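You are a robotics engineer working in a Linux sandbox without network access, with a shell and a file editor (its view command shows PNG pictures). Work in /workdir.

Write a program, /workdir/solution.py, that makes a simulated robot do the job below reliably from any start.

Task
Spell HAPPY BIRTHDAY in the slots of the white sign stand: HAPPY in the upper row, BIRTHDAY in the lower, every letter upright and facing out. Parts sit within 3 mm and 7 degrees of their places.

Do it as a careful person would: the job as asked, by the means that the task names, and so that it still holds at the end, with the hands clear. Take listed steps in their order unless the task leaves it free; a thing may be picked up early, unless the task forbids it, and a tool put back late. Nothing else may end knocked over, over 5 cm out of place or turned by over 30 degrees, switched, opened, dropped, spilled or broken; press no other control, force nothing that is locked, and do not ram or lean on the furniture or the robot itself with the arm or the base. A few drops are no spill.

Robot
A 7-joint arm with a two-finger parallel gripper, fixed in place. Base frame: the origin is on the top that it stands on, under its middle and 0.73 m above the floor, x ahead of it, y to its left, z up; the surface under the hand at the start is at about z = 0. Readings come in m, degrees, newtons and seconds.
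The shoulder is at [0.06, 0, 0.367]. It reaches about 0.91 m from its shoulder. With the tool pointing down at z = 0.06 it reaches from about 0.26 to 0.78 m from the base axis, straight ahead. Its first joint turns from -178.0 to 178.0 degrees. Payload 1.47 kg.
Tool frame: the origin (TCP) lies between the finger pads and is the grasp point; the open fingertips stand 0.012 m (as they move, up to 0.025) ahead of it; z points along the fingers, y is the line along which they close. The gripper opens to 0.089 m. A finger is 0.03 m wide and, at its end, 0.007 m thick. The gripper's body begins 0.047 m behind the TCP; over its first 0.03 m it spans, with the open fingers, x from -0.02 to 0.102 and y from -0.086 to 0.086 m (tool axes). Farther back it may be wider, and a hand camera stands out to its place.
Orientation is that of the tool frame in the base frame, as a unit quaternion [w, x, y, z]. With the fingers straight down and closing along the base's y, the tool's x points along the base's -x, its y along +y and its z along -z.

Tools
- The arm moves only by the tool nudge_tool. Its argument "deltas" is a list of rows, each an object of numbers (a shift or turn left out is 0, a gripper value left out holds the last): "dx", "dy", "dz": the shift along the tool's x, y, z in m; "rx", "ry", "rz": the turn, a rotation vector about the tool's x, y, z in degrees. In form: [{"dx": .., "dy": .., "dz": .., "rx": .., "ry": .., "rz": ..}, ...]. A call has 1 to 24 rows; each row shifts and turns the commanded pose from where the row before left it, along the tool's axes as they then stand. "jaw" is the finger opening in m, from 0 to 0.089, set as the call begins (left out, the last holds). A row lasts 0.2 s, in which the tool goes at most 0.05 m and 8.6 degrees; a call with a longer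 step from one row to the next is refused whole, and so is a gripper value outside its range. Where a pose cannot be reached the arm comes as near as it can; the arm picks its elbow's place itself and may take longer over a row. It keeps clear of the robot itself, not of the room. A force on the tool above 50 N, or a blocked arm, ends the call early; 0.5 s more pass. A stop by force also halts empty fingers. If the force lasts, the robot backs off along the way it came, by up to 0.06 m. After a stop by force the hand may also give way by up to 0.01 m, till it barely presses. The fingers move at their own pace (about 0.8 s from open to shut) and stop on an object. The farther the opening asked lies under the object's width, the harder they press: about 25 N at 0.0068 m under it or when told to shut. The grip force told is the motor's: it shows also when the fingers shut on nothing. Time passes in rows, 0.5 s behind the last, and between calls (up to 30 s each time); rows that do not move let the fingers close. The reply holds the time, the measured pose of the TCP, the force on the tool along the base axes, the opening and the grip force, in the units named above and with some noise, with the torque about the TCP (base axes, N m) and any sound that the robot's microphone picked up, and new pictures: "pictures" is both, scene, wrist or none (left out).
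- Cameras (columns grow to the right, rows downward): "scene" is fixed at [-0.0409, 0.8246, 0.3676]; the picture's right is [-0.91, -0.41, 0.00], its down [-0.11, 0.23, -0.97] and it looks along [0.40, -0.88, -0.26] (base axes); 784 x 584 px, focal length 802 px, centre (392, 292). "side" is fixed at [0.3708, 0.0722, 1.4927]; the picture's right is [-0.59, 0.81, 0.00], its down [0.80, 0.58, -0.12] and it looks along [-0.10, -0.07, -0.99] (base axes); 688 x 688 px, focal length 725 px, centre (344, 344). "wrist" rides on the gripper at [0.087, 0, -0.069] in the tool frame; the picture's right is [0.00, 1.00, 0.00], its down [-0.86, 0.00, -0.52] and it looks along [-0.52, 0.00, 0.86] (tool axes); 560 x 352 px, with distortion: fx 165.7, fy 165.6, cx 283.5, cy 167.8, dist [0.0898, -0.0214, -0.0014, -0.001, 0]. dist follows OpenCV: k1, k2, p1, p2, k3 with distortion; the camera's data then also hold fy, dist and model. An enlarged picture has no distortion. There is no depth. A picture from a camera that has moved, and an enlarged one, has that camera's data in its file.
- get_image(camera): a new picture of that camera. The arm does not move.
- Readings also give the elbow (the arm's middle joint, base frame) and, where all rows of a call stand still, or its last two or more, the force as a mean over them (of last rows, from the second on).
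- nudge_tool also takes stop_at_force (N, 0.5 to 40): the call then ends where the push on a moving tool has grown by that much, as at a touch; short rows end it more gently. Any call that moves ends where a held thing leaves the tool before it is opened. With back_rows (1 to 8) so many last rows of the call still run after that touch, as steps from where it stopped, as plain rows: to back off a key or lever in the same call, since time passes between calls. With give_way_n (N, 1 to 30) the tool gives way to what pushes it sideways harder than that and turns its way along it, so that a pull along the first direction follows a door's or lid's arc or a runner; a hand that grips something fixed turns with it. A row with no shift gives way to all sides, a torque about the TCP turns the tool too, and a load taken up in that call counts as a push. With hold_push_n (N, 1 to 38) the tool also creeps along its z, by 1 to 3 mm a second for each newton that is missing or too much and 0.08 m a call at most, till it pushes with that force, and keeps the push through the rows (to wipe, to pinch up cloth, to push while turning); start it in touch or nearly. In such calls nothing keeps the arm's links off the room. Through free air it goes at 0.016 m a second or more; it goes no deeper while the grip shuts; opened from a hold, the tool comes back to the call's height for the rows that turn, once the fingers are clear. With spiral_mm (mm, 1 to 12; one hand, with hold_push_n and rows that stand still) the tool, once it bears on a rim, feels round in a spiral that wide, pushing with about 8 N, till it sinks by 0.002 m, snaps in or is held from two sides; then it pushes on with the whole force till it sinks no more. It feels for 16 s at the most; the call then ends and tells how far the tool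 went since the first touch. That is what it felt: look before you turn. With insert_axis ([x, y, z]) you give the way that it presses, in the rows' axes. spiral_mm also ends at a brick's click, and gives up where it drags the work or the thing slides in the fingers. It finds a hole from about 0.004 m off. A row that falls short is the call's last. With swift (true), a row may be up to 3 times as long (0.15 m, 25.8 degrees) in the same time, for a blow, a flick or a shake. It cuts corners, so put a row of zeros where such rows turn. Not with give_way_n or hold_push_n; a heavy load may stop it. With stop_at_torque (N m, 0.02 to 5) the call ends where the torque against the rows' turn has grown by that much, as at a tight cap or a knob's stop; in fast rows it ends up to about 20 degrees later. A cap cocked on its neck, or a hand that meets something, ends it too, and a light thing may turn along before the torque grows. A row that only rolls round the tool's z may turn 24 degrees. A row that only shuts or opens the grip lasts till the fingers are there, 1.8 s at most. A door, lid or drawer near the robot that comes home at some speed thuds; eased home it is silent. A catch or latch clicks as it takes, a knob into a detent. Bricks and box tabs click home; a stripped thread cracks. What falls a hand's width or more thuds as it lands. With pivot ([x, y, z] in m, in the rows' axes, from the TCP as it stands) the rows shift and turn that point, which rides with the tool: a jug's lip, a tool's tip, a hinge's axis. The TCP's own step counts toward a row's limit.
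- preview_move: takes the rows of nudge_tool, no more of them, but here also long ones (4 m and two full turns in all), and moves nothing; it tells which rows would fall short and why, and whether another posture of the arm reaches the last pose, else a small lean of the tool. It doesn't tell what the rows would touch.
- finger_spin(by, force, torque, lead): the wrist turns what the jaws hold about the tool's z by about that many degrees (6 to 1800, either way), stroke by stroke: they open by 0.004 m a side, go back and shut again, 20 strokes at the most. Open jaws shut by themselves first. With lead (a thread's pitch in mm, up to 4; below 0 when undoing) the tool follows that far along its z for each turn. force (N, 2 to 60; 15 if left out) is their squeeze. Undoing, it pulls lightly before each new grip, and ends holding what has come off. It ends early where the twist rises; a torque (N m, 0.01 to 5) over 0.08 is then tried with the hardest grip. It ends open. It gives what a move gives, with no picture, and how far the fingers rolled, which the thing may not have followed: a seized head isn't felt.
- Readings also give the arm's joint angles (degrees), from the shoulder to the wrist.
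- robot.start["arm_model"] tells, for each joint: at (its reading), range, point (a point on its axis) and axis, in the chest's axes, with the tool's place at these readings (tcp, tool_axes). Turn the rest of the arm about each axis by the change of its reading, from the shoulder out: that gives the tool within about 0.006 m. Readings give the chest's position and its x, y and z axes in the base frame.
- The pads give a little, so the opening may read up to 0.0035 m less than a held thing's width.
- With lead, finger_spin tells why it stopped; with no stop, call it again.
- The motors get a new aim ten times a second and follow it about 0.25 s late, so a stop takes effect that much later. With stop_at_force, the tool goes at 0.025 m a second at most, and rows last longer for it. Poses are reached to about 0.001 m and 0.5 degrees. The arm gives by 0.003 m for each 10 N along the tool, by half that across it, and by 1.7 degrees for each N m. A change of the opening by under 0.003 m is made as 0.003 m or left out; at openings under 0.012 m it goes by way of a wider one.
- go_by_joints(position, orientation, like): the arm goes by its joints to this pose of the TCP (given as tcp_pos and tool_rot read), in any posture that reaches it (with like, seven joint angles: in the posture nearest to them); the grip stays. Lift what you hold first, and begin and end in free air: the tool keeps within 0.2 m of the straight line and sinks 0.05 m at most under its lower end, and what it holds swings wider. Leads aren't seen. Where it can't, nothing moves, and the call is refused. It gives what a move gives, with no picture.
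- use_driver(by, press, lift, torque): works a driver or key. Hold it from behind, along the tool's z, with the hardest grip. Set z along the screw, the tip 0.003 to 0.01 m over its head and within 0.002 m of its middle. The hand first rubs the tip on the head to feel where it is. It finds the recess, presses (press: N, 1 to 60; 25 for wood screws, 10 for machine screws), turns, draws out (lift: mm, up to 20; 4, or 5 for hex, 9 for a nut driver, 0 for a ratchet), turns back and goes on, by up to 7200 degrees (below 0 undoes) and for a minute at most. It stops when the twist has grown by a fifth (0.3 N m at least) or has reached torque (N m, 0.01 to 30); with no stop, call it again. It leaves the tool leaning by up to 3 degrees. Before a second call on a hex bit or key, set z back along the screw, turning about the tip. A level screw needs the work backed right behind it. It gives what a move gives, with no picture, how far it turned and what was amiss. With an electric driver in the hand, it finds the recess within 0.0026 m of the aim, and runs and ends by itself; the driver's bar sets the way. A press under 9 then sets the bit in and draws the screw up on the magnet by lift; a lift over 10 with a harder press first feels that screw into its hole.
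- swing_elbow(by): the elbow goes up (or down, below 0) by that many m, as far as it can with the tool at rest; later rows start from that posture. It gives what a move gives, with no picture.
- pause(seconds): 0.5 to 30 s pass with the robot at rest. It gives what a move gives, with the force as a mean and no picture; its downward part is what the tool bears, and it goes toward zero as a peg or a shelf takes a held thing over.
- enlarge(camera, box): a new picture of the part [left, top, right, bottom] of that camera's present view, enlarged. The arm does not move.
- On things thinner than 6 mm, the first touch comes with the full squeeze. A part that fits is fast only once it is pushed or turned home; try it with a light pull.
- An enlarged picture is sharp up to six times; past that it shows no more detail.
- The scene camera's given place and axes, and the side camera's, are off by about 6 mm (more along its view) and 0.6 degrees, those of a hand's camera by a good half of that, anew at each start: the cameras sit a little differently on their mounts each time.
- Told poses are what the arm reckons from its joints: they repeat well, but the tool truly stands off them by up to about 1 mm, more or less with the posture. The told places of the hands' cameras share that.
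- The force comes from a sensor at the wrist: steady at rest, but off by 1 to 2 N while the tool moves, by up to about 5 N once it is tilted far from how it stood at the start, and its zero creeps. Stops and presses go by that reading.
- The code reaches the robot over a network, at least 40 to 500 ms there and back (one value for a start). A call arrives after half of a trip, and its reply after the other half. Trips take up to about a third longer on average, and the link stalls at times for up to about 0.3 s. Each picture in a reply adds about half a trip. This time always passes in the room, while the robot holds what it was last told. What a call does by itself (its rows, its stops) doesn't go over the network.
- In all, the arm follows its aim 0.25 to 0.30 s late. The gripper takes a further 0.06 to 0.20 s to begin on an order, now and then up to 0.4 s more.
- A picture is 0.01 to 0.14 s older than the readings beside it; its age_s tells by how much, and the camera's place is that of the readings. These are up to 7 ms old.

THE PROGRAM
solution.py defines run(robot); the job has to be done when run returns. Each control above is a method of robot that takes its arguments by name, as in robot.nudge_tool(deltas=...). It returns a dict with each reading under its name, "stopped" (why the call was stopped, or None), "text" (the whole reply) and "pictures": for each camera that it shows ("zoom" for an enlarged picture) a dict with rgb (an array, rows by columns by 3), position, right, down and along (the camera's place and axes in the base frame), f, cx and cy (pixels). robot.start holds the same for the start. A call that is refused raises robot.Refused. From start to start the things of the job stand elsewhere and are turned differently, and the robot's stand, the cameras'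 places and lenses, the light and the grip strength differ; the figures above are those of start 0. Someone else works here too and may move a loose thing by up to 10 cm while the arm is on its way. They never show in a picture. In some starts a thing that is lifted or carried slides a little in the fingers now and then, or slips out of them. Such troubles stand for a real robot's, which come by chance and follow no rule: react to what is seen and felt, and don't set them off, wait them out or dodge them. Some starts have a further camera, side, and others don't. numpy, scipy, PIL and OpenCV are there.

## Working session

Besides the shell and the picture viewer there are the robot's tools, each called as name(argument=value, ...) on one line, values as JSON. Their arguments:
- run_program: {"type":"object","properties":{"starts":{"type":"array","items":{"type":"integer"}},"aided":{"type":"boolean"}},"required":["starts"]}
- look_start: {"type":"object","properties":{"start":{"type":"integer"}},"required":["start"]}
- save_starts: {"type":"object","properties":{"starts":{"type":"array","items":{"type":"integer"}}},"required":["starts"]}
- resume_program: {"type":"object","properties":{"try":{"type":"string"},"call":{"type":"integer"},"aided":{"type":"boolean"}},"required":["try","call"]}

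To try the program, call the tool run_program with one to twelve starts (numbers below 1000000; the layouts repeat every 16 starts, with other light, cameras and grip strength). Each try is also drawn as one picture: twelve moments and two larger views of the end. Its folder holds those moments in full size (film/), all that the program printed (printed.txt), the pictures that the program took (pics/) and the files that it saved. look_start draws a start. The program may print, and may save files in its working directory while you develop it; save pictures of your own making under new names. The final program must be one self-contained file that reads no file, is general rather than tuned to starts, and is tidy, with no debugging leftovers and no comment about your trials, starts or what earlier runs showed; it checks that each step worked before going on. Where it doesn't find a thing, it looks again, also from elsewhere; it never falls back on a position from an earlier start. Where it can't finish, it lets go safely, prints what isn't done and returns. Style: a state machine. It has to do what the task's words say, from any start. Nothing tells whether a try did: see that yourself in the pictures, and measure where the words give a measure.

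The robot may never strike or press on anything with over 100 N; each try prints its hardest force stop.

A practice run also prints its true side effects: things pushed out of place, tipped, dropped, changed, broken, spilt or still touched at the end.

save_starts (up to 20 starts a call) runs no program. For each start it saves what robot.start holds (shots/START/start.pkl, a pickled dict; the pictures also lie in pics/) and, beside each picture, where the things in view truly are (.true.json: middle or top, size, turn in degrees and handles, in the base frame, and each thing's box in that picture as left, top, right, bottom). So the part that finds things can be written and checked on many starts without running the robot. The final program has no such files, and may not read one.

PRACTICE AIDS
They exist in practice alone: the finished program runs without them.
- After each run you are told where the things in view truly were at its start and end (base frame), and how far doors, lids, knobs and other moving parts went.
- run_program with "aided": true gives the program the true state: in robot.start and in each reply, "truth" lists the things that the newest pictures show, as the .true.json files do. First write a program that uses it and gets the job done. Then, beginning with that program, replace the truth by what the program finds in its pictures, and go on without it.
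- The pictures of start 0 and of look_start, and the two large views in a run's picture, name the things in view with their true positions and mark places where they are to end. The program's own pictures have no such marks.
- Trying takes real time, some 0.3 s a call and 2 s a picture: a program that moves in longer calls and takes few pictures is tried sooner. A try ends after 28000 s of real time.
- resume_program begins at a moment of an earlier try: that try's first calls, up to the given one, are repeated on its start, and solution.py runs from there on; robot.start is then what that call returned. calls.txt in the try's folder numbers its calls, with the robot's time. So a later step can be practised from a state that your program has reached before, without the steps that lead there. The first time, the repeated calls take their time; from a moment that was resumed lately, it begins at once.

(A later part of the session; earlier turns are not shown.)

```bash
cd /workdir && cat src/e_arm.py src/f_plan.py
```

```text
# ---------------------------------------------------------------- moving

TRAVEL_Z = 0.19
SQUEEZE, JAW_PLAY = 0.008, 0.01


class Setback(Exception):
    """A step did not work out."""


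class Dropped(Setback):
    """The tile has left the fingers."""


class Blocked(Setback):
    """Something is in the way of the hand."""


class Arm:
    """Keeps track of the arm's state and turns poses into calls."""

    def __init__(self, robot):
        self.robot = robot
        self.shut_to = None
        self.way_out = []
        self.note(robot.start)
        self.aim = self.tool
        self.lens = robot.start["pictures"]["wrist"]
        self.mount = inv(self.tool) @ camera_pose(self.lens)

    def note(self, reply):
        self.tool = shift(*reply["tcp_pos"])
        self.tool[:3, :3] = Rotation.from_quat(np.roll(reply["tool_rot"], -1)).as_matrix()
        self.joints = np.array(reply["joint angles"], float)
        self.jaw, self.stopped = reply["grip_width"], reply.get("stopped")
        if self.holding and self.jaw < self.shut_to + 0.002:
            self.shut_to, self.aim = None, self.tool
            raise Dropped("the tile has slipped out of the fingers")

    @property
    def holding(self):
        return self.shut_to is not None

    def arrived(self, target):
        """Whether the last move ended at its target; if not, the next one starts from where the tool is."""
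        reached = not self.stopped and near(self.tool, target, 0.002, 1.5)
        self.aim = target if reached else self.tool
        return reached

    def rows(self, targets, step):
        rows, now = [], self.aim
        for target in targets:
            distance, angle = apart(now, target)
            count = int(np.ceil(max(distance / step, angle / min(8.0, 400 * step), 1)))
            travel, spin = (target[:3, 3] - now[:3, 3]) / count, rotation_of(inv(now) @ target) / count
            for _ in range(count):
                along = now[:3, :3].T @ travel
                rows.append(dict(zip(("dx", "dy", "dz", "rx", "ry", "rz"), map(float, [*along, *spin]))))
                now = now @ pose(along, spin)
        return rows

    def line(self, *targets, step=0.02, **options):
        """Move straight through the poses; tell whether the last one was reached."""
        rows = self.rows(targets, step)
        for done in range(0, len(rows), 24):
            self.note(self.robot.nudge_tool(deltas=rows[done:done + 24], **options))
            if self.stopped:
                break
        return self.arrived(targets[-1])

    def open(self, jaw):
        self.shut_to = None
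        self.line(self.aim, jaw=float(jaw))

    def grab(self, width, widest):
        """Shut the fingers; tell whether they hold something with a width in about this range."""
        self.line(self.aim, jaw=float(width - SQUEEZE))
        if width - 0.0055 < self.jaw < widest + 0.002:
            self.shut_to = width - SQUEEZE
        return self.holding

    def release(self):
        self.open(min(self.jaw + JAW_PLAY, JAW_MAX))

    def jump(self, target, like, splits=4):
        """Go by the joints to a pose; a way that is refused or swings wide is taken in halves."""
        if splits == 0 or bow(self.joints, like) < 0.14:
            quaternion = np.roll(Rotation.from_matrix(target[:3, :3]).as_quat(), 1)
            try:
                self.note(self.robot.go_by_joints(position=target[:3, 3].tolist(), orientation=quaternion.tolist(),
                                                  like=like.tolist()))
                return self.arrived(target)
            except self.robot.Refused:
                if splits == 0:
                    return False
        middle = (self.joints + like) / 2
        return self.jump(tool_at(middle), middle, splits - 1) and self.jump(target, like, splits - 1)

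    def travel(self, target, like):
        """Go by the joints to a pose, in the given posture; tell whether it was reached."""
        stops = [self.joints, *turning_stops(self.joints, like), like]
        legs = [route(start, end) for start, end in zip(stops, stops[1:])]
        if any(leg is None for leg in legs):
            return False
        way = [joints for leg in legs for joints in leg]
        return all(self.jump(tool_at(joints), joints) for joints in way[:-1]) and self.jump(target, like)

    def visit(self, paths, like=None):
        """Travel to the first pose of whichever path suits the arm best, and return that path or None."""
        options = []
        for rank, path in enumerate(paths):
            costs, starts = plan(path)
            costs = costs + 4 * rank + 0.06 * np.abs(starts - (self.joints if like is None else like)).max(1)
            options += [(costs[i], starts[i], path) for i in np.argsort(costs)[:12:4]]
            if any(option[0] < 45 + 4 * rank for option in options):
                break
        for _, joints, path in sorted(options, key=first)[:6]:
            if self.travel(path[0], joints):
                return path
        return None

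    def approach(self, tool, rise, **options):
        """Go to the hover that lies by `rise` above a pose, and keep the way back in mind."""
        path = self.visit(approaches(tool, rise))
        if path is None:
            raise Setback("the arm cannot get there")
        self.way_out = path[1::-1]
        if not self.line(path[1], step=0.015, **options):
            raise Blocked("the way down is blocked")

    def descend(self, tool, rise):
        """Go down gently from the hover to a pose; a touch just short of it will do."""
        self.way_out[0] = shift(*rise) @ tool
        if not self.line(self.way_out[0], tool, step=0.01, stop_at_force=6):
            if not near(self.tool, tool, 0.003, 3):
                raise Blocked("the fingers cannot get down to the tile")
            self.line(shift(z=0.001) @ self.aim)

    def withdraw(self):
        """Go back up by the way that the hand came down; tell whether it is up."""
        way = [tool for tool in self.way_out if tool[2, 3] > self.tool[2, 3] + 0.001]
        if way and not self.line(*way):
            self.line(at_height(self.aim, way[-1][2, 3]))
        self.way_out = []
        return self.tool[2, 3] > CLEAR_Z

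    def let_go(self):
        """Lower a held tile until it touches something, and release it; return the tool's pose there."""
        self.way_out = [at_height(self.aim, max(self.aim[2, 3], TRAVEL_Z))]
        self.line(at_height(self.aim, 0.02), step=0.005, stop_at_force=3)
        self.release()
        return self.tool

    def look(self, points=None):
        """A view from the wrist camera, enlarged to hold the given points."""
        size = np.array(self.lens["rgb"].shape[1::-1])
        box = np.array([[0, 0], size], float)
        if points is not None:
            local = apply(inv(self.tool @ self.mount), points)
            flat = local[:, :2] / np.maximum(local[:, 2:], 0.01)
            square = np.minimum((flat ** 2).sum(1, keepdims=True), 3)
            k1, k2 = self.lens["dist"][:2]
            pixels = flat * (1 + k1 * square + k2 * square ** 2) * self.lens["f"] + [self.lens["cx"], self.lens["cy"]]
            box = np.array([np.clip(pixels.min(0), 0, size - 40), np.clip(pixels.max(0), 40, size)])
        picture = self.robot.enlarge(camera="wrist", box=box.ravel().tolist())["pictures"]["zoom"]
        return View(picture, self.tool, self.mount, self.jaw)


# ---------------------------------------------------------------- where to put the hand

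# The camera, its strut, the box on the back of the gripper and the flange.
HAND_BOXES = [(shift(0.085, 0, -0.07), np.array([0.02, 0.018, 0.023])),
              (shift(0.055, 0, -0.11), np.array([0.02, 0.01, 0.025])),
              (shift(-0.045, 0, -0.11), np.array([0.01, 0.02, 0.02])),
              (shift(z=-0.21), np.array([0.04, 0.04, 0.056]))]
PICK_JAW = 0.034
PICK_RISE, PLACE_RISE = 0.051, 0.072
CLUTTER_TOP = 0.125
MAX_TILT = 62
# Places on a board's mat, and the ways in which a tile may stand or lie there.
SPOTS = [shift(x, y, 0.009) for y in (-0.122, 0) for x in (0, -0.07, 0.07)]
STANDING = [turn(z=yaw) @ shift(z=TILE[2]) for yaw in range(0, 360, 30)]
LYING = [turn(z=yaw) @ shift(z=half) @ turn(x=90) @ turn(z=roll + flip)
         for yaw in (90, 270) for roll, half in ((0, TILE[1]), (90, TILE[0])) for flip in (0, 180)]
LYING_DRAWBACK = 400
# Ways in which the closing fingers may turn a tile that they cannot take squarely, the mildest first.
SKEWS = [[np.eye(4)], [turn(z=20), turn(z=-20)],
         [turn(z=40), turn(z=-40), turn(x=20), turn(x=-20), turn(y=20), turn(y=-20)]]
# How to take a tile: the tool's pose, the tile's pose once it is gripped, the opening, and the step up to the hover.
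Take = collections.namedtuple("Take", "tool gripped jaw rise")


@functools.cache
def hand_points(jaw):
    """Points all over the hand, in the tool frame."""
    return np.concatenate([apply(frame, np.r_[face_points(half, max(0.007, half.min() / 3))[0], corners(half)])
                           for frame, half in [*gripper_boxes(jaw), *HAND_BOXES]])


def clearance(points, boxes):
    """How far the points keep from the table and the boxes, up to 0.02; below 0 where one lies inside."""
    low, high = points.min(0) - 0.02, points.max(0) + 0.02
    least = min(points[:, 2].min(), 0.02)
    for frame, half in boxes:
        reach = np.abs(frame[:3, :3]) @ half
        if (frame[:3, 3] + reach > low).all() and (frame[:3, 3] - reach < high).all():
            least = min(least, (np.abs((points - frame[:3, 3]) @ frame[:3, :3]) - half).max(1).min())
    return least


def tightness(gap):
    """The drawback of passing things at this distance."""
    return np.inf if gap < 0.002 else 15000 * max(0.0055 - gap, 0)


def vantages(target, azimuth, distance, height, tilts=(0,), swings=(0, 25, -25)):
    """Paths of one pose each, from which the camera looks at a place from the given side."""
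    camera = target @ turn(z=azimuth) @ shift(distance)
    return [[camera @ turn(z=swing) @ shift(-0.087, 0, height) @ DOWN @ turn(y=-tilt)]
            for tilt in tilts for swing in swings]


def approaches(tool, rise):
    """Paths (entry, hover, tool) from the travelling height to a pose. `rise` leads from that pose to the hover."""
    hover = shift(*rise) @ tool
    outward = unit(hover[:2, 3] - SHOULDER[:2])
    return [[shift(*outward * offset) @ at_height(hover, max(TRAVEL_Z, hover[2, 3])), hover, tool]
            for offset in (0, -0.04, 0.06, -0.08, -0.14)]


def least_cost(paths):
    best = np.inf
    for path in paths:
        best = min(best, path_cost(path))
        if best < 40:
            break
    return best


def top_grips(tilt, side):
    """Tool poses in a tile's frame that take it by its faces from above, each with its drawback."""
    return [(3 * abs(tilt) + 5000 * abs(aside) + 6000 * higher,
             shift(aside, 0, 0.014 + higher) @ turn(z=side) @ DOWN @ turn(y=tilt) @ shift(z=-0.01))
            for aside in (0, 0.004, -0.004) for higher in (0, 0.007, 0.013)]


def width_in(grip):
    """How wide a tile is between the fingers."""
    return 2 * TILE[np.argmax(np.abs(grip[:3, 1]))]


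def pad_contact(grip):
    """The points of a finger's pad, 4 square millimetres each, that touch the tile."""
    pad = np.mgrid[-14:15:2, :1, -29:0:2].reshape(3, -1).T / 1000 + [0, 0, tip_reach(width_in(grip))]
    points = apply(grip, pad)
    return points[(np.abs(points) < TILE).all(1)]


def opening_for(tool, frame):
    """The opening with which the fingers at a pose pass a tile."""
    points = apply(inv(tool) @ frame, face_points(TILE, 0.004)[0])
    between = points[(np.abs(points[:, 0]) < 0.019) & (points[:, 2] < TIP_SHUT + 0.003), 1]
    return min(round(2 * np.abs(between).max(initial=0) + JAW_PLAY, 3), JAW_MAX)


def hinders(frame, take):
    """Whether a tile at this pose is in the way of a take."""
    hand = apply(take.tool, np.r_[hand_points(take.jaw), hand_points(width_in(inv(take.gripped) @ take.tool))])
    points = np.r_[hand, bounds([(take.gripped, TILE)], -0.004)]
    return any(clearance(points + take.rise * share, [(frame, TILE)]) < 0.0015 for share in (0, 0.3, 0.6))


class Planner:
    """Finds grips and resting places among the boxes and the clutter.

    It shuns tool poses that have been tried or blocked, and grips for which any of the movable tiles would have to go.
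    """

    def __init__(self, boxes, clutter, boards, tried, blocked, movable=()):
        self.boxes, self.clutter, self.boards = boxes, clutter, boards
        self.tried, self.blocked, self.movable = tried, blocked, movable
        self.sequels = {}

    def gap(self, tool, jaw):
        return clearance(apply(tool, hand_points(jaw)), self.boxes)

    def risk(self, tool):
        """The drawback of having the hand where unknown things may stand, or where it has failed before."""
        points = apply(tool, hand_points(PICK_JAW))
        crowding = lookup(self.clutter, cells(points[points[:, 2] < CLUTTER_TOP]) + 0.5)
        return (0.3 * crowding.sum() + 1800 * (crowding.max(initial=0.6) - 0.6)
                + 150 * sum(near(tool, other, 0.01, 5) for other in self.tried)
                + 250 * sum(near(tool, other, 0.07, 25) for other in self.blocked))

    def direct_take(self, start, end):
        """The best way to take an upright tile so that it can go straight to its end pose, or None."""
        best, lowest = None, 900
        for tilt, side in itertools.product((0, 8, -8, 16, -16, 24, -24, 32, -32), (0, 180)):
            if 3 * abs(tilt) + 30 > lowest:
                break
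            cost, grip = min(((drawback + tightness(min(self.gap(start @ grip, PICK_JAW),
                                                        self.gap(end @ grip, 2 * TILE[1]))), grip)
                              for drawback, grip in top_grips(tilt, side)), key=first)
            for frame, rise in ((start, PICK_RISE), (end, PLACE_RISE)):
                if cost < lowest:
                    tool = frame @ grip
                    cost += min(self.risk(tool), 300) + least_cost(approaches(tool, frame[:3, 2] * rise))
            if cost < lowest:
                best, lowest = Take(start @ grip, start, PICK_JAW, start[:3, 2] * PICK_RISE), cost
        return best

    def way_up(self, tool, jaw, gripped):
        """A step by which the hand and the tile can leave a pose: straight up, else back along the fingers."""
        points = np.r_[apply(tool, hand_points(jaw)), bounds([(gripped, TILE)], -0.004)]
        for rise in (np.array([0, 0, PICK_RISE]), -tool[:3, 2] * PLACE_RISE):
            if all(clearance(points + rise * share, self.boxes) > 0.001 for share in (0.3, 0.6, 1)):
                return rise
        return None

    def free_takes(self, frame, skew, to_stand):
        """The firm grips for which a tile in this pose leaves room: (drawback, Take)."""
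        gripped = shift(*frame[:3, 3]) @ skew @ shift(*-frame[:3, 3]) @ frame
        for across, side, tilt, aside in itertools.product((np.eye(4), turn(z=90), turn(x=90)), (0, 180),
                                                           range(0, 360, 15), (0, 0.008, -0.008, 0.016, -0.016)):
            aim = across @ turn(z=side) @ DOWN @ turn(y=tilt) @ shift(aside)
            if lean(gripped @ aim @ DOWN) > MAX_TILT or to_stand and lean(aim @ DOWN) > MAX_TILT:
                continue
            for depth in np.arange(0.008, -0.025, -0.0015):
                grip = aim @ shift(z=depth - tip_reach(width_in(aim)))
                tool, contact = gripped @ grip, pad_contact(grip)
                if len(contact) < 14:
                    break
                jaw = opening_for(tool, frame)
                if self.gap(tool, width_in(aim)) > 0.0015 and self.gap(tool, jaw) > 0.0015:
                    rise = self.way_up(tool, jaw, gripped)
                    if rise is not None:
                        take = Take(tool, gripped, jaw, rise)
                        drawback = 2500 / len(contact) + 4000 * np.linalg.norm(contact.mean(0)) + self.risk(tool)
                        yield drawback + 250 * sum(hinders(other, take) for other in self.movable), take
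                        break

    def best_rest(self, grip, limit=1500, to_stand=False):
        """Where best to put down a tile that is held by this grip: (cost, the tile's pose or None)."""
        options, hand = [], hand_points(width_in(grip) + JAW_PLAY)
        for board, spot, rest in itertools.product(self.boards, SPOTS, STANDING if to_stand else STANDING + LYING):
            frame = board @ spot @ rest
            tool = frame @ grip
            if lean(tool @ DOWN) < MAX_TILT:
                gap = clearance(np.r_[apply(tool, hand), bounds([(frame, TILE)], 0.002)] + [0, 0, 0.008], self.boxes)
                stretch = 300 * abs(np.linalg.norm(frame[:2, 3] - SHOULDER[:2]) - 0.45)
                options.append((stretch + self.risk(tool) + tightness(gap - 0.002), frame))
        best = None
        for cost, frame in sorted(options, key=lambda option: option[0] + LYING_DRAWBACK * (lean(option[1]) > 45))[:40]:
            lies = lean(frame) > 45
            if cost + LYING_DRAWBACK * lies + 40 < limit:
                cost += least_cost(approaches(frame @ grip, [0, 0, PICK_RISE])[:1])
                if lies and cost + LYING_DRAWBACK < limit:
                    cost += self.sequel(frame)
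                elif lies:
                    continue
                if cost < limit:
                    limit, best = cost, frame
        return limit, best

    def sequel(self, frame):
        """The cost of standing up a tile that has been laid down in this pose."""
        if frame.tobytes() not in self.sequels:
            cost, take = self.righting_take(frame, to_stand=True)
            self.sequels[frame.tobytes()] = np.inf if take is None else max(cost + 100, LYING_DRAWBACK)
        return self.sequels[frame.tobytes()]

    def righting_take(self, frame, to_stand=False):
        """The best way to take a tile so as to stand it up in the open, now or with the next grip: (cost, Take)."""
        best, lowest = None, 700 if to_stand else 1800
        for skews in SKEWS[:1] if to_stand else SKEWS:
            options, tried = [], set()
            for cost, take in (option for skew in skews for option in self.free_takes(frame, skew, to_stand)):
                grip = inv(take.gripped) @ take.tool
                options.append((cost + LYING_DRAWBACK * (lean(grip @ DOWN) > MAX_TILT), cost, take, grip))
            for hope, cost, take, grip in sorted(options, key=first):
                kind = tuple(take.tool[:3, :3].round(2).flat)
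                if hope + 100 < lowest and kind not in tried:
                    tried.add(kind)
                    cost += least_cost(approaches(take.tool, take.rise))
                    rest_cost, rest = self.best_rest(grip, lowest - cost, to_stand)
                    if rest is not None:
                        best, lowest = take, cost + rest_cost
            if best is not None:
                break
        return lowest, best
```

```bash
cd /workdir && cat src/d_fit.py src/d_read.py src/d_seek.py
```

```text
# ---------------------------------------------------------------- the things

TILE = np.array([0.014, 0.006, 0.026])
TILE_ROUNDING = 0.0017
ROWS = (("BIRTHDAY", -0.031, 0.024), ("HAPPY", 0.030, 0.066))
SLOT, SLOT_PITCH, SLOT_DEPTH = np.array([0.0155, 0.0075]), 0.035, 0.012
SLOTS = [(letter, shift((i - (len(word) - 1) / 2) * SLOT_PITCH, y, z))
         for word, y, z in ROWS for i, letter in enumerate(word)]
SEATS = [slot @ shift(z=TILE[2] - SLOT_DEPTH) for _, slot in SLOTS]
STAND_BOXES = [(shift(0, -0.026, 0.012), np.array([0.15, 0.028, 0.012])),
               (shift(0, 0.028, 0.033), np.array([0.15, 0.026, 0.033]))]
RACK_TOP, RACKED_Z = 0.019, 0.035
RACKS = [(shift(0, y, RACK_TOP - 0.005), np.array([0.12, 0.016, 0.005])) for y in (-0.055, 0.055)]
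BOARD_BOXES = [(shift(0, -0.0265, 0.0045), np.array([0.134, 0.1385, 0.0045])), *RACKS]
POCKETS = [shift(x, y, RACKED_Z) for y in (-0.055, 0.055) for x in (-0.093, -0.031, 0.031, 0.093)]


def bounds(boxes, margin=0.0):
    return np.concatenate([apply(frame, corners(half + margin)) for frame, half in boxes])


# ---------------------------------------------------------------- finding the stand and the boards from afar


def match(layers, count, turns):
    """The best places for a pattern. A layer is a top view and its patches (middle, half size, weight)."""
    reach = np.arange(-72, 73) * CELL
    grid = np.stack(np.broadcast_arrays(reach[:, None], reach, 0), -1)
    best = best_yaw = np.full(layers[0][0].shape, -np.inf)
    for yaw in turns:
        local, score = apply(turn(z=-yaw), grid)[..., :2], 0
        for picture, patches in layers:
            kernel = np.zeros(grid.shape[:2], np.float32)
            for middle, half, weight in patches:
                inside = np.clip((half - np.abs(local - middle[:2])) / CELL + 0.5, 0, 1).prod(-1)
                kernel += weight * inside / inside.sum()
            score = score + cv2.filter2D(picture, -1, kernel, borderType=cv2.BORDER_REPLICATE)
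        best, best_yaw = np.maximum(best, score), np.where(score > best, yaw, best_yaw)
    found, places = [], table_grid(0)
    for _ in range(count):
        cell = np.unravel_index(np.argmax(best), best.shape)
        found.append((best[cell], pose(places[cell], (0, 0, best_yaw[cell]))))
        best = np.where(np.linalg.norm(places - places[cell], axis=-1) < 0.16, -np.inf, best)
    return found


def stand_candidates(views):
    """Places that show two white steps with rows of slots in them: (score, frame), best first."""
    layers = []
    for (word, y, z), (step, half) in zip(ROWS, STAND_BOXES):
        picture = mosaic(views, z)
        white = np.clip(picture[..., 2] / picture[..., 0] - 1, 0, 0.6) * np.clip(2 * picture[..., 2] - 1, 0, 1)
        span = len(word) * SLOT_PITCH / 2
        layers.append((white, [(step[:3, 3], half[:2] - 0.002, 1.6), (np.array([0, y]), (span, 0.006), -0.8),
                               (step[:3, 3], half[:2] + 0.02, -0.5)]))
    return match(layers, 3, range(0, 360, 3))


def board_candidates(views):
    """Places that show two light racks on a dark board: (score, frame), best first."""
    dark = np.clip((0.9 - mosaic(views, RACK_TOP)[..., 0]) / 0.25, 0, 1)
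    patches = [(rack[:3, 3], half[:2] - 0.002, -0.5) for rack, half in RACKS]
    patches += [(np.array([0, y]), (0.13, 0.01), 0.22) for y in (-0.14, -0.088, -0.022, 0.022, 0.088)]
    patches += [(np.array([0, 0.135]), (0.13, 0.01), -0.1)]
    patches += [(np.array([x, 0]), (0.008, 0.1), -0.15) for x in (-0.152, 0.152)]
    return match([(dark, patches)], 4, range(0, 360, 2))


# ---------------------------------------------------------------- fitting models to edges

PROFILE_STEP = 0.5


def likeness(colours, colour):
    """From 0 to 1: how well colours could be the given one under other light."""
    colours, colour = colours + 12, colour + 12
    angle = np.degrees(np.arccos(np.clip(unit(colours) @ unit(colour), -1, 1)))
    brightness = np.log(np.linalg.norm(colours, axis=-1) / np.linalg.norm(colour))
    return np.exp(-0.5 * (angle / 7) ** 2 - 0.5 * (brightness / 0.6) ** 2)


def ahead(profiles, pixels):
    """The profiles read that many pixels farther inward."""
    count = profiles.shape[1]
    return profiles[:, np.clip(np.arange(count) + round(pixels / PROFILE_STEP), 0, count - 1)]


def rectangle(frame, half, spacing, bright):
    """Edge samples (point, direction, way to the brighter side) of a rectangle that is bright (1) or dark (-1)."""
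    samples = []
    for axis, side in itertools.product((0, 1), (1, -1)):
        along, out = np.eye(3)[axis], side * np.eye(3)[1 - axis]
        for step in np.linspace(-1, 1, int(2 * half[axis] / spacing) + 2) * (half[axis] - 0.003):
            samples.append([apply(frame, along * step + out * half[1 - axis]), along, -bright * out])
    return samples


class StandModel:
    """The rims of the slots and the borders of the two steps."""

    samples = np.array([sample for _, slot in SLOTS for sample in rectangle(slot, SLOT, 0.007, -1)]
                       + [sample for step, half in STAND_BOXES
                          for sample in rectangle(step @ shift(z=half[2]), half, 0.014, 1)
                          if sample[0][2] > 0.05 or sample[0][1] < 0.0])

    def __init__(self, seats=()):
        self.boxes = grown(STAND_BOXES, -0.0005) + [(seat, TILE + 0.0005) for seat in seats]

    def edges(self, eye):
        return self.samples

    @staticmethod
    def strength(profiles):
        blue = profiles[..., 2]
        white = np.clip(4 * ahead(blue / (profiles.max(-1) + 1), 2.5) - 2.4, 0, 1)
        return np.maximum(ahead(blue, 1) - ahead(blue, -1), 0) * white / 25


class BlockModel:
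    """The outline and the creases of a block with rounded edges whose faces show the given colours."""

    boxes = []

    def __init__(self, palette, half=TILE, rounding=TILE_ROUNDING):
        self.palette, self.half, self.rounding = palette, half, rounding

    def edges(self, eye):
        core, samples = self.half - self.rounding, []
        for axis, one, other in itertools.product(range(3), (1, -1), (1, -1)):
            along, front, side = np.roll(np.eye(3), -axis, 0) * [[1], [one], [other]]
            middle = (front + side) * core
            least, most = sorted(((eye - middle) @ front, (eye - middle) @ side))
            if least < self.rounding < most:
                out, count = unit(np.cross(along, eye - middle)), 7 + int(core[axis] / 0.005)
                out *= np.sign(out @ middle)
            elif least > 0.3 * most > 0:
                out, count = unit(front + side), 4
            else:
                continue
            for step in np.linspace(-1, 1, count) * (core[axis] - 0.001):
                samples.append([middle + along * step + out * self.rounding, along, -out])
        return np.array(samples)

    def strength(self, profiles):
        like = np.max([likeness(profiles, colour) for colour in self.palette], axis=0)
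        inside, outside = ahead(like, 3), ahead(like, -3)
        contrast = np.linalg.norm(ahead(profiles, 1) - ahead(profiles, -1), axis=-1)
        return contrast * np.minimum(2 * inside, 1) * np.clip(0.7 + 2 * (inside - outside), 0.1, 1) / 20


def edge_profiles(views, model, frame, mount_change, steps, boxes):
    """For each visible edge sample: the edge strength along its normal, and how the parameters move it there."""
    moves = [pose(step[:3], step[3:6]) for step in np.diag(steps)[:, :6]]
    mount_moves = [pose(step[:3], step[3:]) for step in np.diag(steps)[:, 6:]]
    found = []
    for view in views:
        def pixels(points, move=np.eye(4), mount_move=np.eye(4)):
            camera = view.camera @ mount_change @ mount_move
            return view.project(apply(view.camera @ inv(camera) @ frame @ move, points))

        samples = model.edges(apply(inv(frame), view.eye))
        seen = view.shows(apply(frame, samples[:, 0]), [*placed(frame, model.boxes), *boxes], border=8)
        points, along, inward = samples[seen].transpose(1, 0, 2)
        here = pixels(points)
        normal = unit(pixels(points + 1e-4 * along) - here)[:, ::-1] * [1, -1]
        normal *= np.sign(((pixels(points + 1e-4 * inward) - here) * normal).sum(1, keepdims=True))
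        slope = np.stack([((pixels(points, *pair) - here) * normal).sum(1) for pair in zip(moves, mount_moves)], 1)
        found.append((view, here, normal, slope))
    return found


def search_step(strength, offsets, slope, state, share, dice):
    """The parameter step that lays the most samples on edges, found by ever narrower random draws."""
    mean, scatter = np.zeros(len(state)), np.eye(len(state)) * share
    blur = max(np.median(np.linalg.norm(slope, axis=1)) * share / 2, 1.0)
    for _ in range(7):
        width = int(blur / PROFILE_STEP) * 2 + 1
        soft = cv2.dilate(np.tanh(strength).astype(np.float32), np.ones((1, width), np.uint8))
        soft = gaussian_filter1d(soft, width / 4, axis=1)
        steps = mean + dice.normal(0, 1, (1200, len(state))) @ scatter
        index = np.clip(np.rint((steps @ slope.T - offsets[0]) / PROFILE_STEP).astype(int), 0, len(offsets) - 1)
        score = soft[np.arange(len(slope)), index].mean(1) - 0.004 * ((state + steps) ** 2).sum(1)
        elite = steps[np.argsort(-score)[:60]]
        mean = elite.mean(0)
        scatter = 1.3 * np.linalg.cholesky(np.cov(elite.T) + 1e-8 * np.eye(len(state))).T
        blur = max(blur * 0.6, 0.5)
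    return mean


def polish_step(strength, offsets, slope, state):
    """The parameter step that lays the samples on their nearest edges, and the share that then lie on one."""
    rows = np.arange(len(slope))
    peak = np.clip((strength * np.exp(-0.5 * (offsets / 2.5) ** 2)).argmax(1), 2, len(offsets) - 3)
    for _ in range(2):
        peak = np.clip(peak + np.sign(strength[rows, peak + 1] - strength[rows, peak - 1]).astype(int), 2,
                       len(offsets) - 3)
    around = peak[:, None] + np.arange(-2, 3)
    top = strength[rows[:, None], around]
    mass = top - top.min(1, keepdims=True) + 1e-9
    error, trust = (mass * offsets[around]).sum(1) / mass.sum(1), np.minimum(top.max(1), 1)
    step = np.zeros(len(state))
    for _ in range(8):
        weight = 3 * trust / (1 + ((error - slope @ step) / 0.8) ** 2)
        step = np.linalg.solve(slope.T @ (slope * weight[:, None]) + np.eye(len(state)),
                               slope.T @ (weight * error) - state)
    return step, np.mean((np.abs(error - slope @ step) < 1.5) & (trust > 0.3))


def fit(views, model, frame, spread, boxes=(), mount_spread=(0,) * 6):
    """Move a frame until its model's edges lie on those in the views.

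    `spread` and `mount_spread` tell how far off the frame and the camera's mount may be, as shifts and turns.
    Returns the frame, the share of the visible samples that lie on an edge, and the change of the mount.
    """
    spread, state, dice = np.array([*spread, *mount_spread], float), np.zeros(12), np.random.default_rng(0)
    support = 0.0

    def frames():
        change = state * spread
        return frame @ pose(change[:3], change[3:6]), pose(change[6:9], change[9:])

    for share in (1.0, 0.3, 0, 0, 0):
        found = edge_profiles(views, model, *frames(), 0.01 * spread, boxes)
        slope = 100 * np.concatenate([entry[3] for entry in found])
        if len(slope) < 12:
            return frame, 0.0, np.eye(4)
        reach = np.clip(np.ceil(3 * share * np.linalg.norm(slope, axis=1).max()), 8, 150)
        offsets = np.arange(-reach, reach + 0.1, PROFILE_STEP)
        strength = model.strength(np.concatenate([
            lookup(view.image, here[:, None] + normal[:, None] * offsets[:, None]) for view, here, normal, _ in found]))
        if share:
            state = state + search_step(strength, offsets, slope, state, share, dice)
        else:
            step, support = polish_step(strength, offsets, slope, state)
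            state = state + step
    return frames()[0], support, frames()[1]


def face_points(half, spacing):
    """Points on the six faces of a block, and the faces' normals there."""
    points, normals = [], []
    for axis, side in itertools.product(range(3), (1, -1)):
        counts = [1 if i == axis else int(round(2 * half[i] / spacing)) for i in range(3)]
        face = (np.indices(counts).reshape(3, -1).T + 0.5) / counts * 2 - 1
        face[:, axis] = side
        points.append(face * half)
        normals.append(np.tile(side * np.eye(3)[axis], (len(face), 1)))
    return np.concatenate(points), np.concatenate(normals)


def palette_at(views, frame, boxes=()):
    """The main colour of each face that a tile at this pose would show, the largest in the picture first."""
    points, normals = face_points(TILE, 0.002)
    faces = []
    for view, normal in itertools.product(views, np.r_[np.eye(3), -np.eye(3)]):
        facing = unit(apply(inv(frame), view.eye)) @ normal
        shown = apply(frame, points[normals @ normal > 0.5])
        colours = view.colours(shown[view.shows(shown, boxes)]) if facing > 0.3 else []
        if len(colours) >= 20:
            like = max((likeness(colours, choice) for choice in colours[::len(colours) // 12]), key=np.sum)
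            faces.append((facing * like.sum(), np.median(colours[like > 0.5], axis=0)))
    return [colour for _, colour in sorted(faces, key=lambda face: -face[0])]


# ---------------------------------------------------------------- reading letters

# The strokes of the capitals, as runs of points "xy" on a grid from 0 to 8, y down.
STROKES = {
    "A": "08 20, 88 60, 36 56, 40 41", "B": "00 08, 00 60 81 83 64 04, 08 68 87 85 64 04",
    "C": "82 81 60 20 01 07 28 68 87", "D": "00 08, 00 60 81 87 68 08", "E": "10 18, 10 70, 18 78, 14 74",
    "F": "10 18, 10 70, 14 74", "G": "81 60 20 01 07 28 88 85 75", "H": "00 08, 80 88, 04 84", "I": "40 48",
    "J": "80 87 68 28 07 06", "K": "00 08, 80 34 88", "L": "10 18, 18 78", "M": "00 08, 80 88, 10 48 70",
    "N": "00 08, 80 88, 00 88", "O": "40 20 01 07 28 68 87 81 60 40", "P": "00 08, 00 60 81 83 64 04",
    "Q": "89 58 87 81 60 20 01 07 28 58", "R": "00 08, 00 60 81 83 64 04, 04 64 85 88",
    "S": "81 60 20 01 02 86 87 68 28 07", "T": "10 70, 40 48", "U": "00 07 28 68 87 80", "V": "00 48, 80 48",
    "W": "00 28, 28 40, 40 68, 68 80", "X": "00 88, 80 08", "Y": "00 45 48, 80 45 48", "Z": "00 80, 80 08, 08 88"}
# The grid's steps across and down, and the width of the strokes, for the letters that differ from the rest.
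BUILDS = {"A": (6.8, 16.5, 26), "M": (9.7, 13.5, 26), "W": (9.7, 13.5, 24), "T": (6.4, 16, 30)}
USUAL_BUILD = (5.8, 16, 29)
# Where a tile bears its letter: a frame with x to the right, y down and z into the face, and the letter's height.
PRINTS = [(shift(0, -TILE[1], 0.0055) @ turn(x=-90), 0.030), (shift(z=TILE[2]) @ turn(x=180), 0.0095)]
# The turns that leave a tile's shape as it was.
SYMMETRIES = [np.eye(4), turn(z=180), turn(x=180), turn(y=180)]
GLYPH_HEIGHT = 40


def details(ink):
    """A picture of ink without its finest grain and its broad shading."""
    return cv2.GaussianBlur(ink, (0, 0), 0.5) - 0.85 * cv2.GaussianBlur(ink, (0, 0), 2.5)


def glyph(letter, stretch):
    """A bold, narrow capital with a small margin."""
    across, down, pen = BUILDS.get(letter, USUAL_BUILD)
    runs = [(np.array([[int(digit) for digit in point] for point in run.split()]) - 4) * [across, down * stretch]
            + [55.5, 91.5] for run in STROKES[letter].split(",")]
    top, bottom = np.rint(91.5 + np.array([-1, 1]) * (4 * down * stretch + pen / 2)).astype(int)
    left, right = np.rint(np.percentile(np.concatenate(runs)[:, 0], (0, 100)) + [-pen / 2, pen / 2]).astype(int)
    ink, box = np.zeros((2, 184, 112), np.float32)
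    for run in runs:
        run[[0, -1]] += 10 * unit(run[[0, -1]] - run[[1, -2]])
        cv2.polylines(ink, [np.rint(run).astype(np.int32)], False, 1, pen)
    box[top:bottom + 1, left:right + 1] = 1
    return details(cv2.GaussianBlur(cv2.resize(ink * box, None, fx=0.25, fy=0.25, interpolation=cv2.INTER_AREA),
                                    (0, 0), 0.7))


GLYPHS = {letter: [glyph(letter, stretch) for stretch in (0.95, 1, 1.05)] for letter in STROKES}


def peak(values):
    """The highest value on or between the cells."""
    return cv2.resize(values, None, fx=5, fy=5, interpolation=cv2.INTER_LANCZOS4).max()


def read_print(views, frame, height, boxes):
    """For each letter, how strongly the sharpest view speaks for (above 0) or against it being at this place."""
    down, across = np.meshgrid(np.arange(-27.5, 28), np.arange(-17.5, 18), indexing="ij")
    points = apply(frame, np.stack([across, down, 0 * down], -1) * height / GLYPH_HEIGHT)
    best, sharpness = None, 0
    for view in views:
        eye = apply(inv(frame), view.eye)
        facing = -unit(eye)[2]
        pixels = view.focal * height * facing / np.linalg.norm(eye)
        if facing > 0.3 and pixels > sharpness and view.shows(points[7:-7:3, 6:-6:3], boxes).mean() > 0.9:
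            best, sharpness = view, pixels
    if best is None:
        return np.zeros(len(GLYPHS))
    patch = best.colours(points)
    ground = np.median(np.concatenate([patch[8:-8, 1:5], patch[8:-8, -5:-1]], 1), axis=(0, 1))
    ink = np.linalg.norm(patch - ground, axis=-1).astype(np.float32)
    inked = min(ink[8:-8, 7:-7].std() / (6 + 0.06 * np.linalg.norm(ground)), 1)
    ink = details(ink)
    alike = np.array([max(peak(cv2.matchTemplate(ink, shape, cv2.TM_CCOEFF_NORMED)) for shape in shapes)
                      for shapes in GLYPHS.values()])
    return (alike * inked - 0.5) * min(sharpness / 40, 1)


def read_tile(views, frame, boxes, turns=SYMMETRIES):
    """For each letter: how well it suits the tile at this pose, and the pose with the front and top that it implies."""
    scores = np.array([sum(read_print(views, frame @ flip @ place, height, boxes) for place, height in PRINTS)
                       for flip in turns])
    return {letter: (column.max(), frame @ turns[column.argmax()]) for letter, column in zip(GLYPHS, scores.T)}


def lead(reading, letter):
    """By how much a letter suits a tile better than any other."""
    return reading[letter][0] - max(score for other, (score, _) in reading.items() if other != letter)


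# ---------------------------------------------------------------- finding a tile that has fallen or been moved

RESTING = [turn(x=90), turn(y=90), np.eye(4)]
# A tile's edges: the direction of each and the normals of the two faces that meet there.
EDGES = np.array([np.roll(np.eye(3), -axis, 0) * [[1], [one], [other]]
                  for axis, one, other in itertools.product(range(3), (1, -1), (1, -1))])


def relief(boxes):
    """For each cell of the table: the height of what stands on it."""
    heights = np.zeros(table_grid(0).shape[:2], np.float32)
    for frame, half in sorted(boxes, key=lambda box: bounds([box])[:, 2].max()):
        points = bounds([(frame, half)])
        cv2.fillConvexPoly(heights, cv2.convexHull(np.rint(cells(points)).astype(np.int32)), points[:, 2].max())
    return heights


def cells(points):
    return (points[..., 1::-1] - WORK_AREA[0, ::-1]) / CELL


def clutter_map(views, boxes):
    """From 0 to 1 for each cell: how near it is to something darker than the table that is none of the boxes."""
    dark = (mosaic(views, 0.06).min(-1) < 0.83) & (relief(grown(boxes, 0.025)) == 0)
    dark = cv2.dilate(cv2.erode(dark.astype(np.float32), np.ones((9, 9))), np.ones((25, 25)))
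    return cv2.GaussianBlur(dark, (0, 0), 0.015 / CELL)


def akin(colours, colour):
    """From 0 to 1: how well colours could be the given one, in any light and with any white balance."""
    angle = np.degrees(np.arccos(np.clip(unit(colours + 8) @ unit(colour + 8), -1, 1)))
    return 1 / (1 + (angle / 11) ** 4)


def novelty(view, before):
    """From 0 to 1 for each pixel: how much it differs from all pixels near it in an earlier view from the same pose."""
    now, then, window = np.log(view.image + 15), np.log(before.image + 15), np.ones((5, 5))
    now = now - np.median(now - then, axis=(0, 1))
    excess = now - np.clip(now, cv2.erode(then, window), cv2.dilate(then, window))
    return np.clip(np.linalg.norm(excess, axis=-1) / 0.15 - 0.2, 0.02, 1)


def cover(view, boxes):
    """1 for the pixels in which one of the boxes lies, else 0."""
    mask = np.zeros(view.image.shape[:2], np.float32)
    for box in boxes:
        points = bounds([box])
        if view.shows(points, border=-30).any():
            cv2.fillConvexPoly(mask, cv2.convexHull(np.rint(view.project(points)).astype(np.int32)), 1)
    return mask


def tile_candidates(views, signs, heights, last_seen, count):
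    """The places at which the views' signs of a tile agree best: (score, frame), best first."""
    grid = table_grid(heights + 0.012)
    seen = [view.shows(grid, ROBOT_BOXES) * (view.eye[2] / np.linalg.norm(grid - view.eye, axis=-1)) ** 2
            for view in views]
    score = sum(weight * lookup(picture, view.project(grid)) for view, picture, weight in zip(views, signs, seen))
    score = cv2.GaussianBlur(score / (sum(seen) + 0.2), (0, 0), 0.008 / CELL)
    score /= 1 + (np.linalg.norm(grid[..., :2] - last_seen[:2, 3], axis=-1) / 0.22) ** 3
    found = []
    for _ in range(count):
        cell = np.unravel_index(np.argmax(score), score.shape)
        found.append((score[cell], shift(*grid[cell]) @ shift(z=-0.012)))
        score[np.linalg.norm(grid[..., :2] - grid[cell][:2], axis=-1) < 0.04] = 0
    return found


def outline_score(views, places, axes, colour, reach):
    """For each pose: how much of a tile's outline there has its colour within `reach` inside and another outside."""
    along, front, side = EDGES.transpose(1, 0, 2)
    points = ((front + side) + along * np.array([-0.6, 0, 0.6])[:, None, None]) * TILE
    total = 0
    for view in views:
        sight = np.einsum("nji,nj->ni", axes, view.eye - places)[:, None] - points[1]
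        which, edge = np.nonzero((sight * front).sum(-1) * (sight * side).sum(-1) < 0)
        out = unit(np.cross(along[edge], sight[which, edge]))
        out *= reach * np.sign((out * points[1, edge]).sum(-1, keepdims=True))
        inner, outer = (view.colours(places[which] + (axes[which] @ (points[:, edge] + sign * out).transpose(1, 2, 0)
                                                      ).transpose(2, 0, 1)) for sign in (-1, 1))
        contrast = np.tanh(np.linalg.norm(np.log((inner + 15) / (outer + 15)), axis=-1) / 0.25)
        inside, outside = akin(inner, colour), akin(outer, colour)
        score = (contrast * inside * (1 - 0.4 * outside)).mean(0)
        weight = np.sqrt(along[edge] @ TILE)
        total = total + np.bincount(which, score * weight) / np.bincount(which, weight)
    return total / len(views)


def likely_poses(views, spot, colour, heights):
    """Poses near a spot at which the views seem to show a tile, the likeliest first."""
    if len(views) < 2:
        return []
    dice, count, chains = np.random.default_rng(0), 40000, 40
    turns = (Rotation.from_rotvec(dice.normal(0, 1, (count, 3)) * dice.choice((0, 0.35), (count, 1)))
             * Rotation.from_euler("z", dice.uniform(0, np.pi, (count, 1)))
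             * Rotation.from_matrix(np.array(RESTING)[dice.choice(3, count, p=(0.5, 0.25, 0.25)), :3, :3]))
    axes = turns.as_matrix()
    places = spot[:3, 3] + dice.normal(0, 1, (count, 3)) * dice.choice((0.01, 0.025), (count, 1))
    points = places[:, None] + (corners(TILE - 0.002) * [[[1, 1, share]] for share in (0.33, 1)]
                                ).reshape(-1, 3) @ axes.transpose(0, 2, 1)
    places[:, 2] += (lookup(heights, cells(points) + 0.5) - points[..., 2]).max(1) + 0.002
    score = outline_score(views, places, axes, colour, 0.004)
    best = np.argsort(-score)[:chains]
    for reach in (0.004, 0.003, 0.003, 0.002, 0.002, 0.0015, 0.001, 0.001):
        steps = dice.normal(0, 1, (chains, 60, 6)) * dice.uniform(0, reach, (chains, 60, 1))
        steps[:, 0] = 0
        places = (places[best, None] + steps[..., :3]).reshape(-1, 3)
        axes = Rotation.from_rotvec(45 * steps[..., 3:].reshape(-1, 3)).as_matrix() @ axes[best].repeat(60, 0)
        score = outline_score(views, places, axes, colour, reach)
        best = score.reshape(chains, 60).argmax(1) + 60 * np.arange(chains)
    return [pose(places[i], Rotation.from_matrix(axes[i]).as_rotvec(degrees=True))
            for i in best[np.argsort(-score[best])]]
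```

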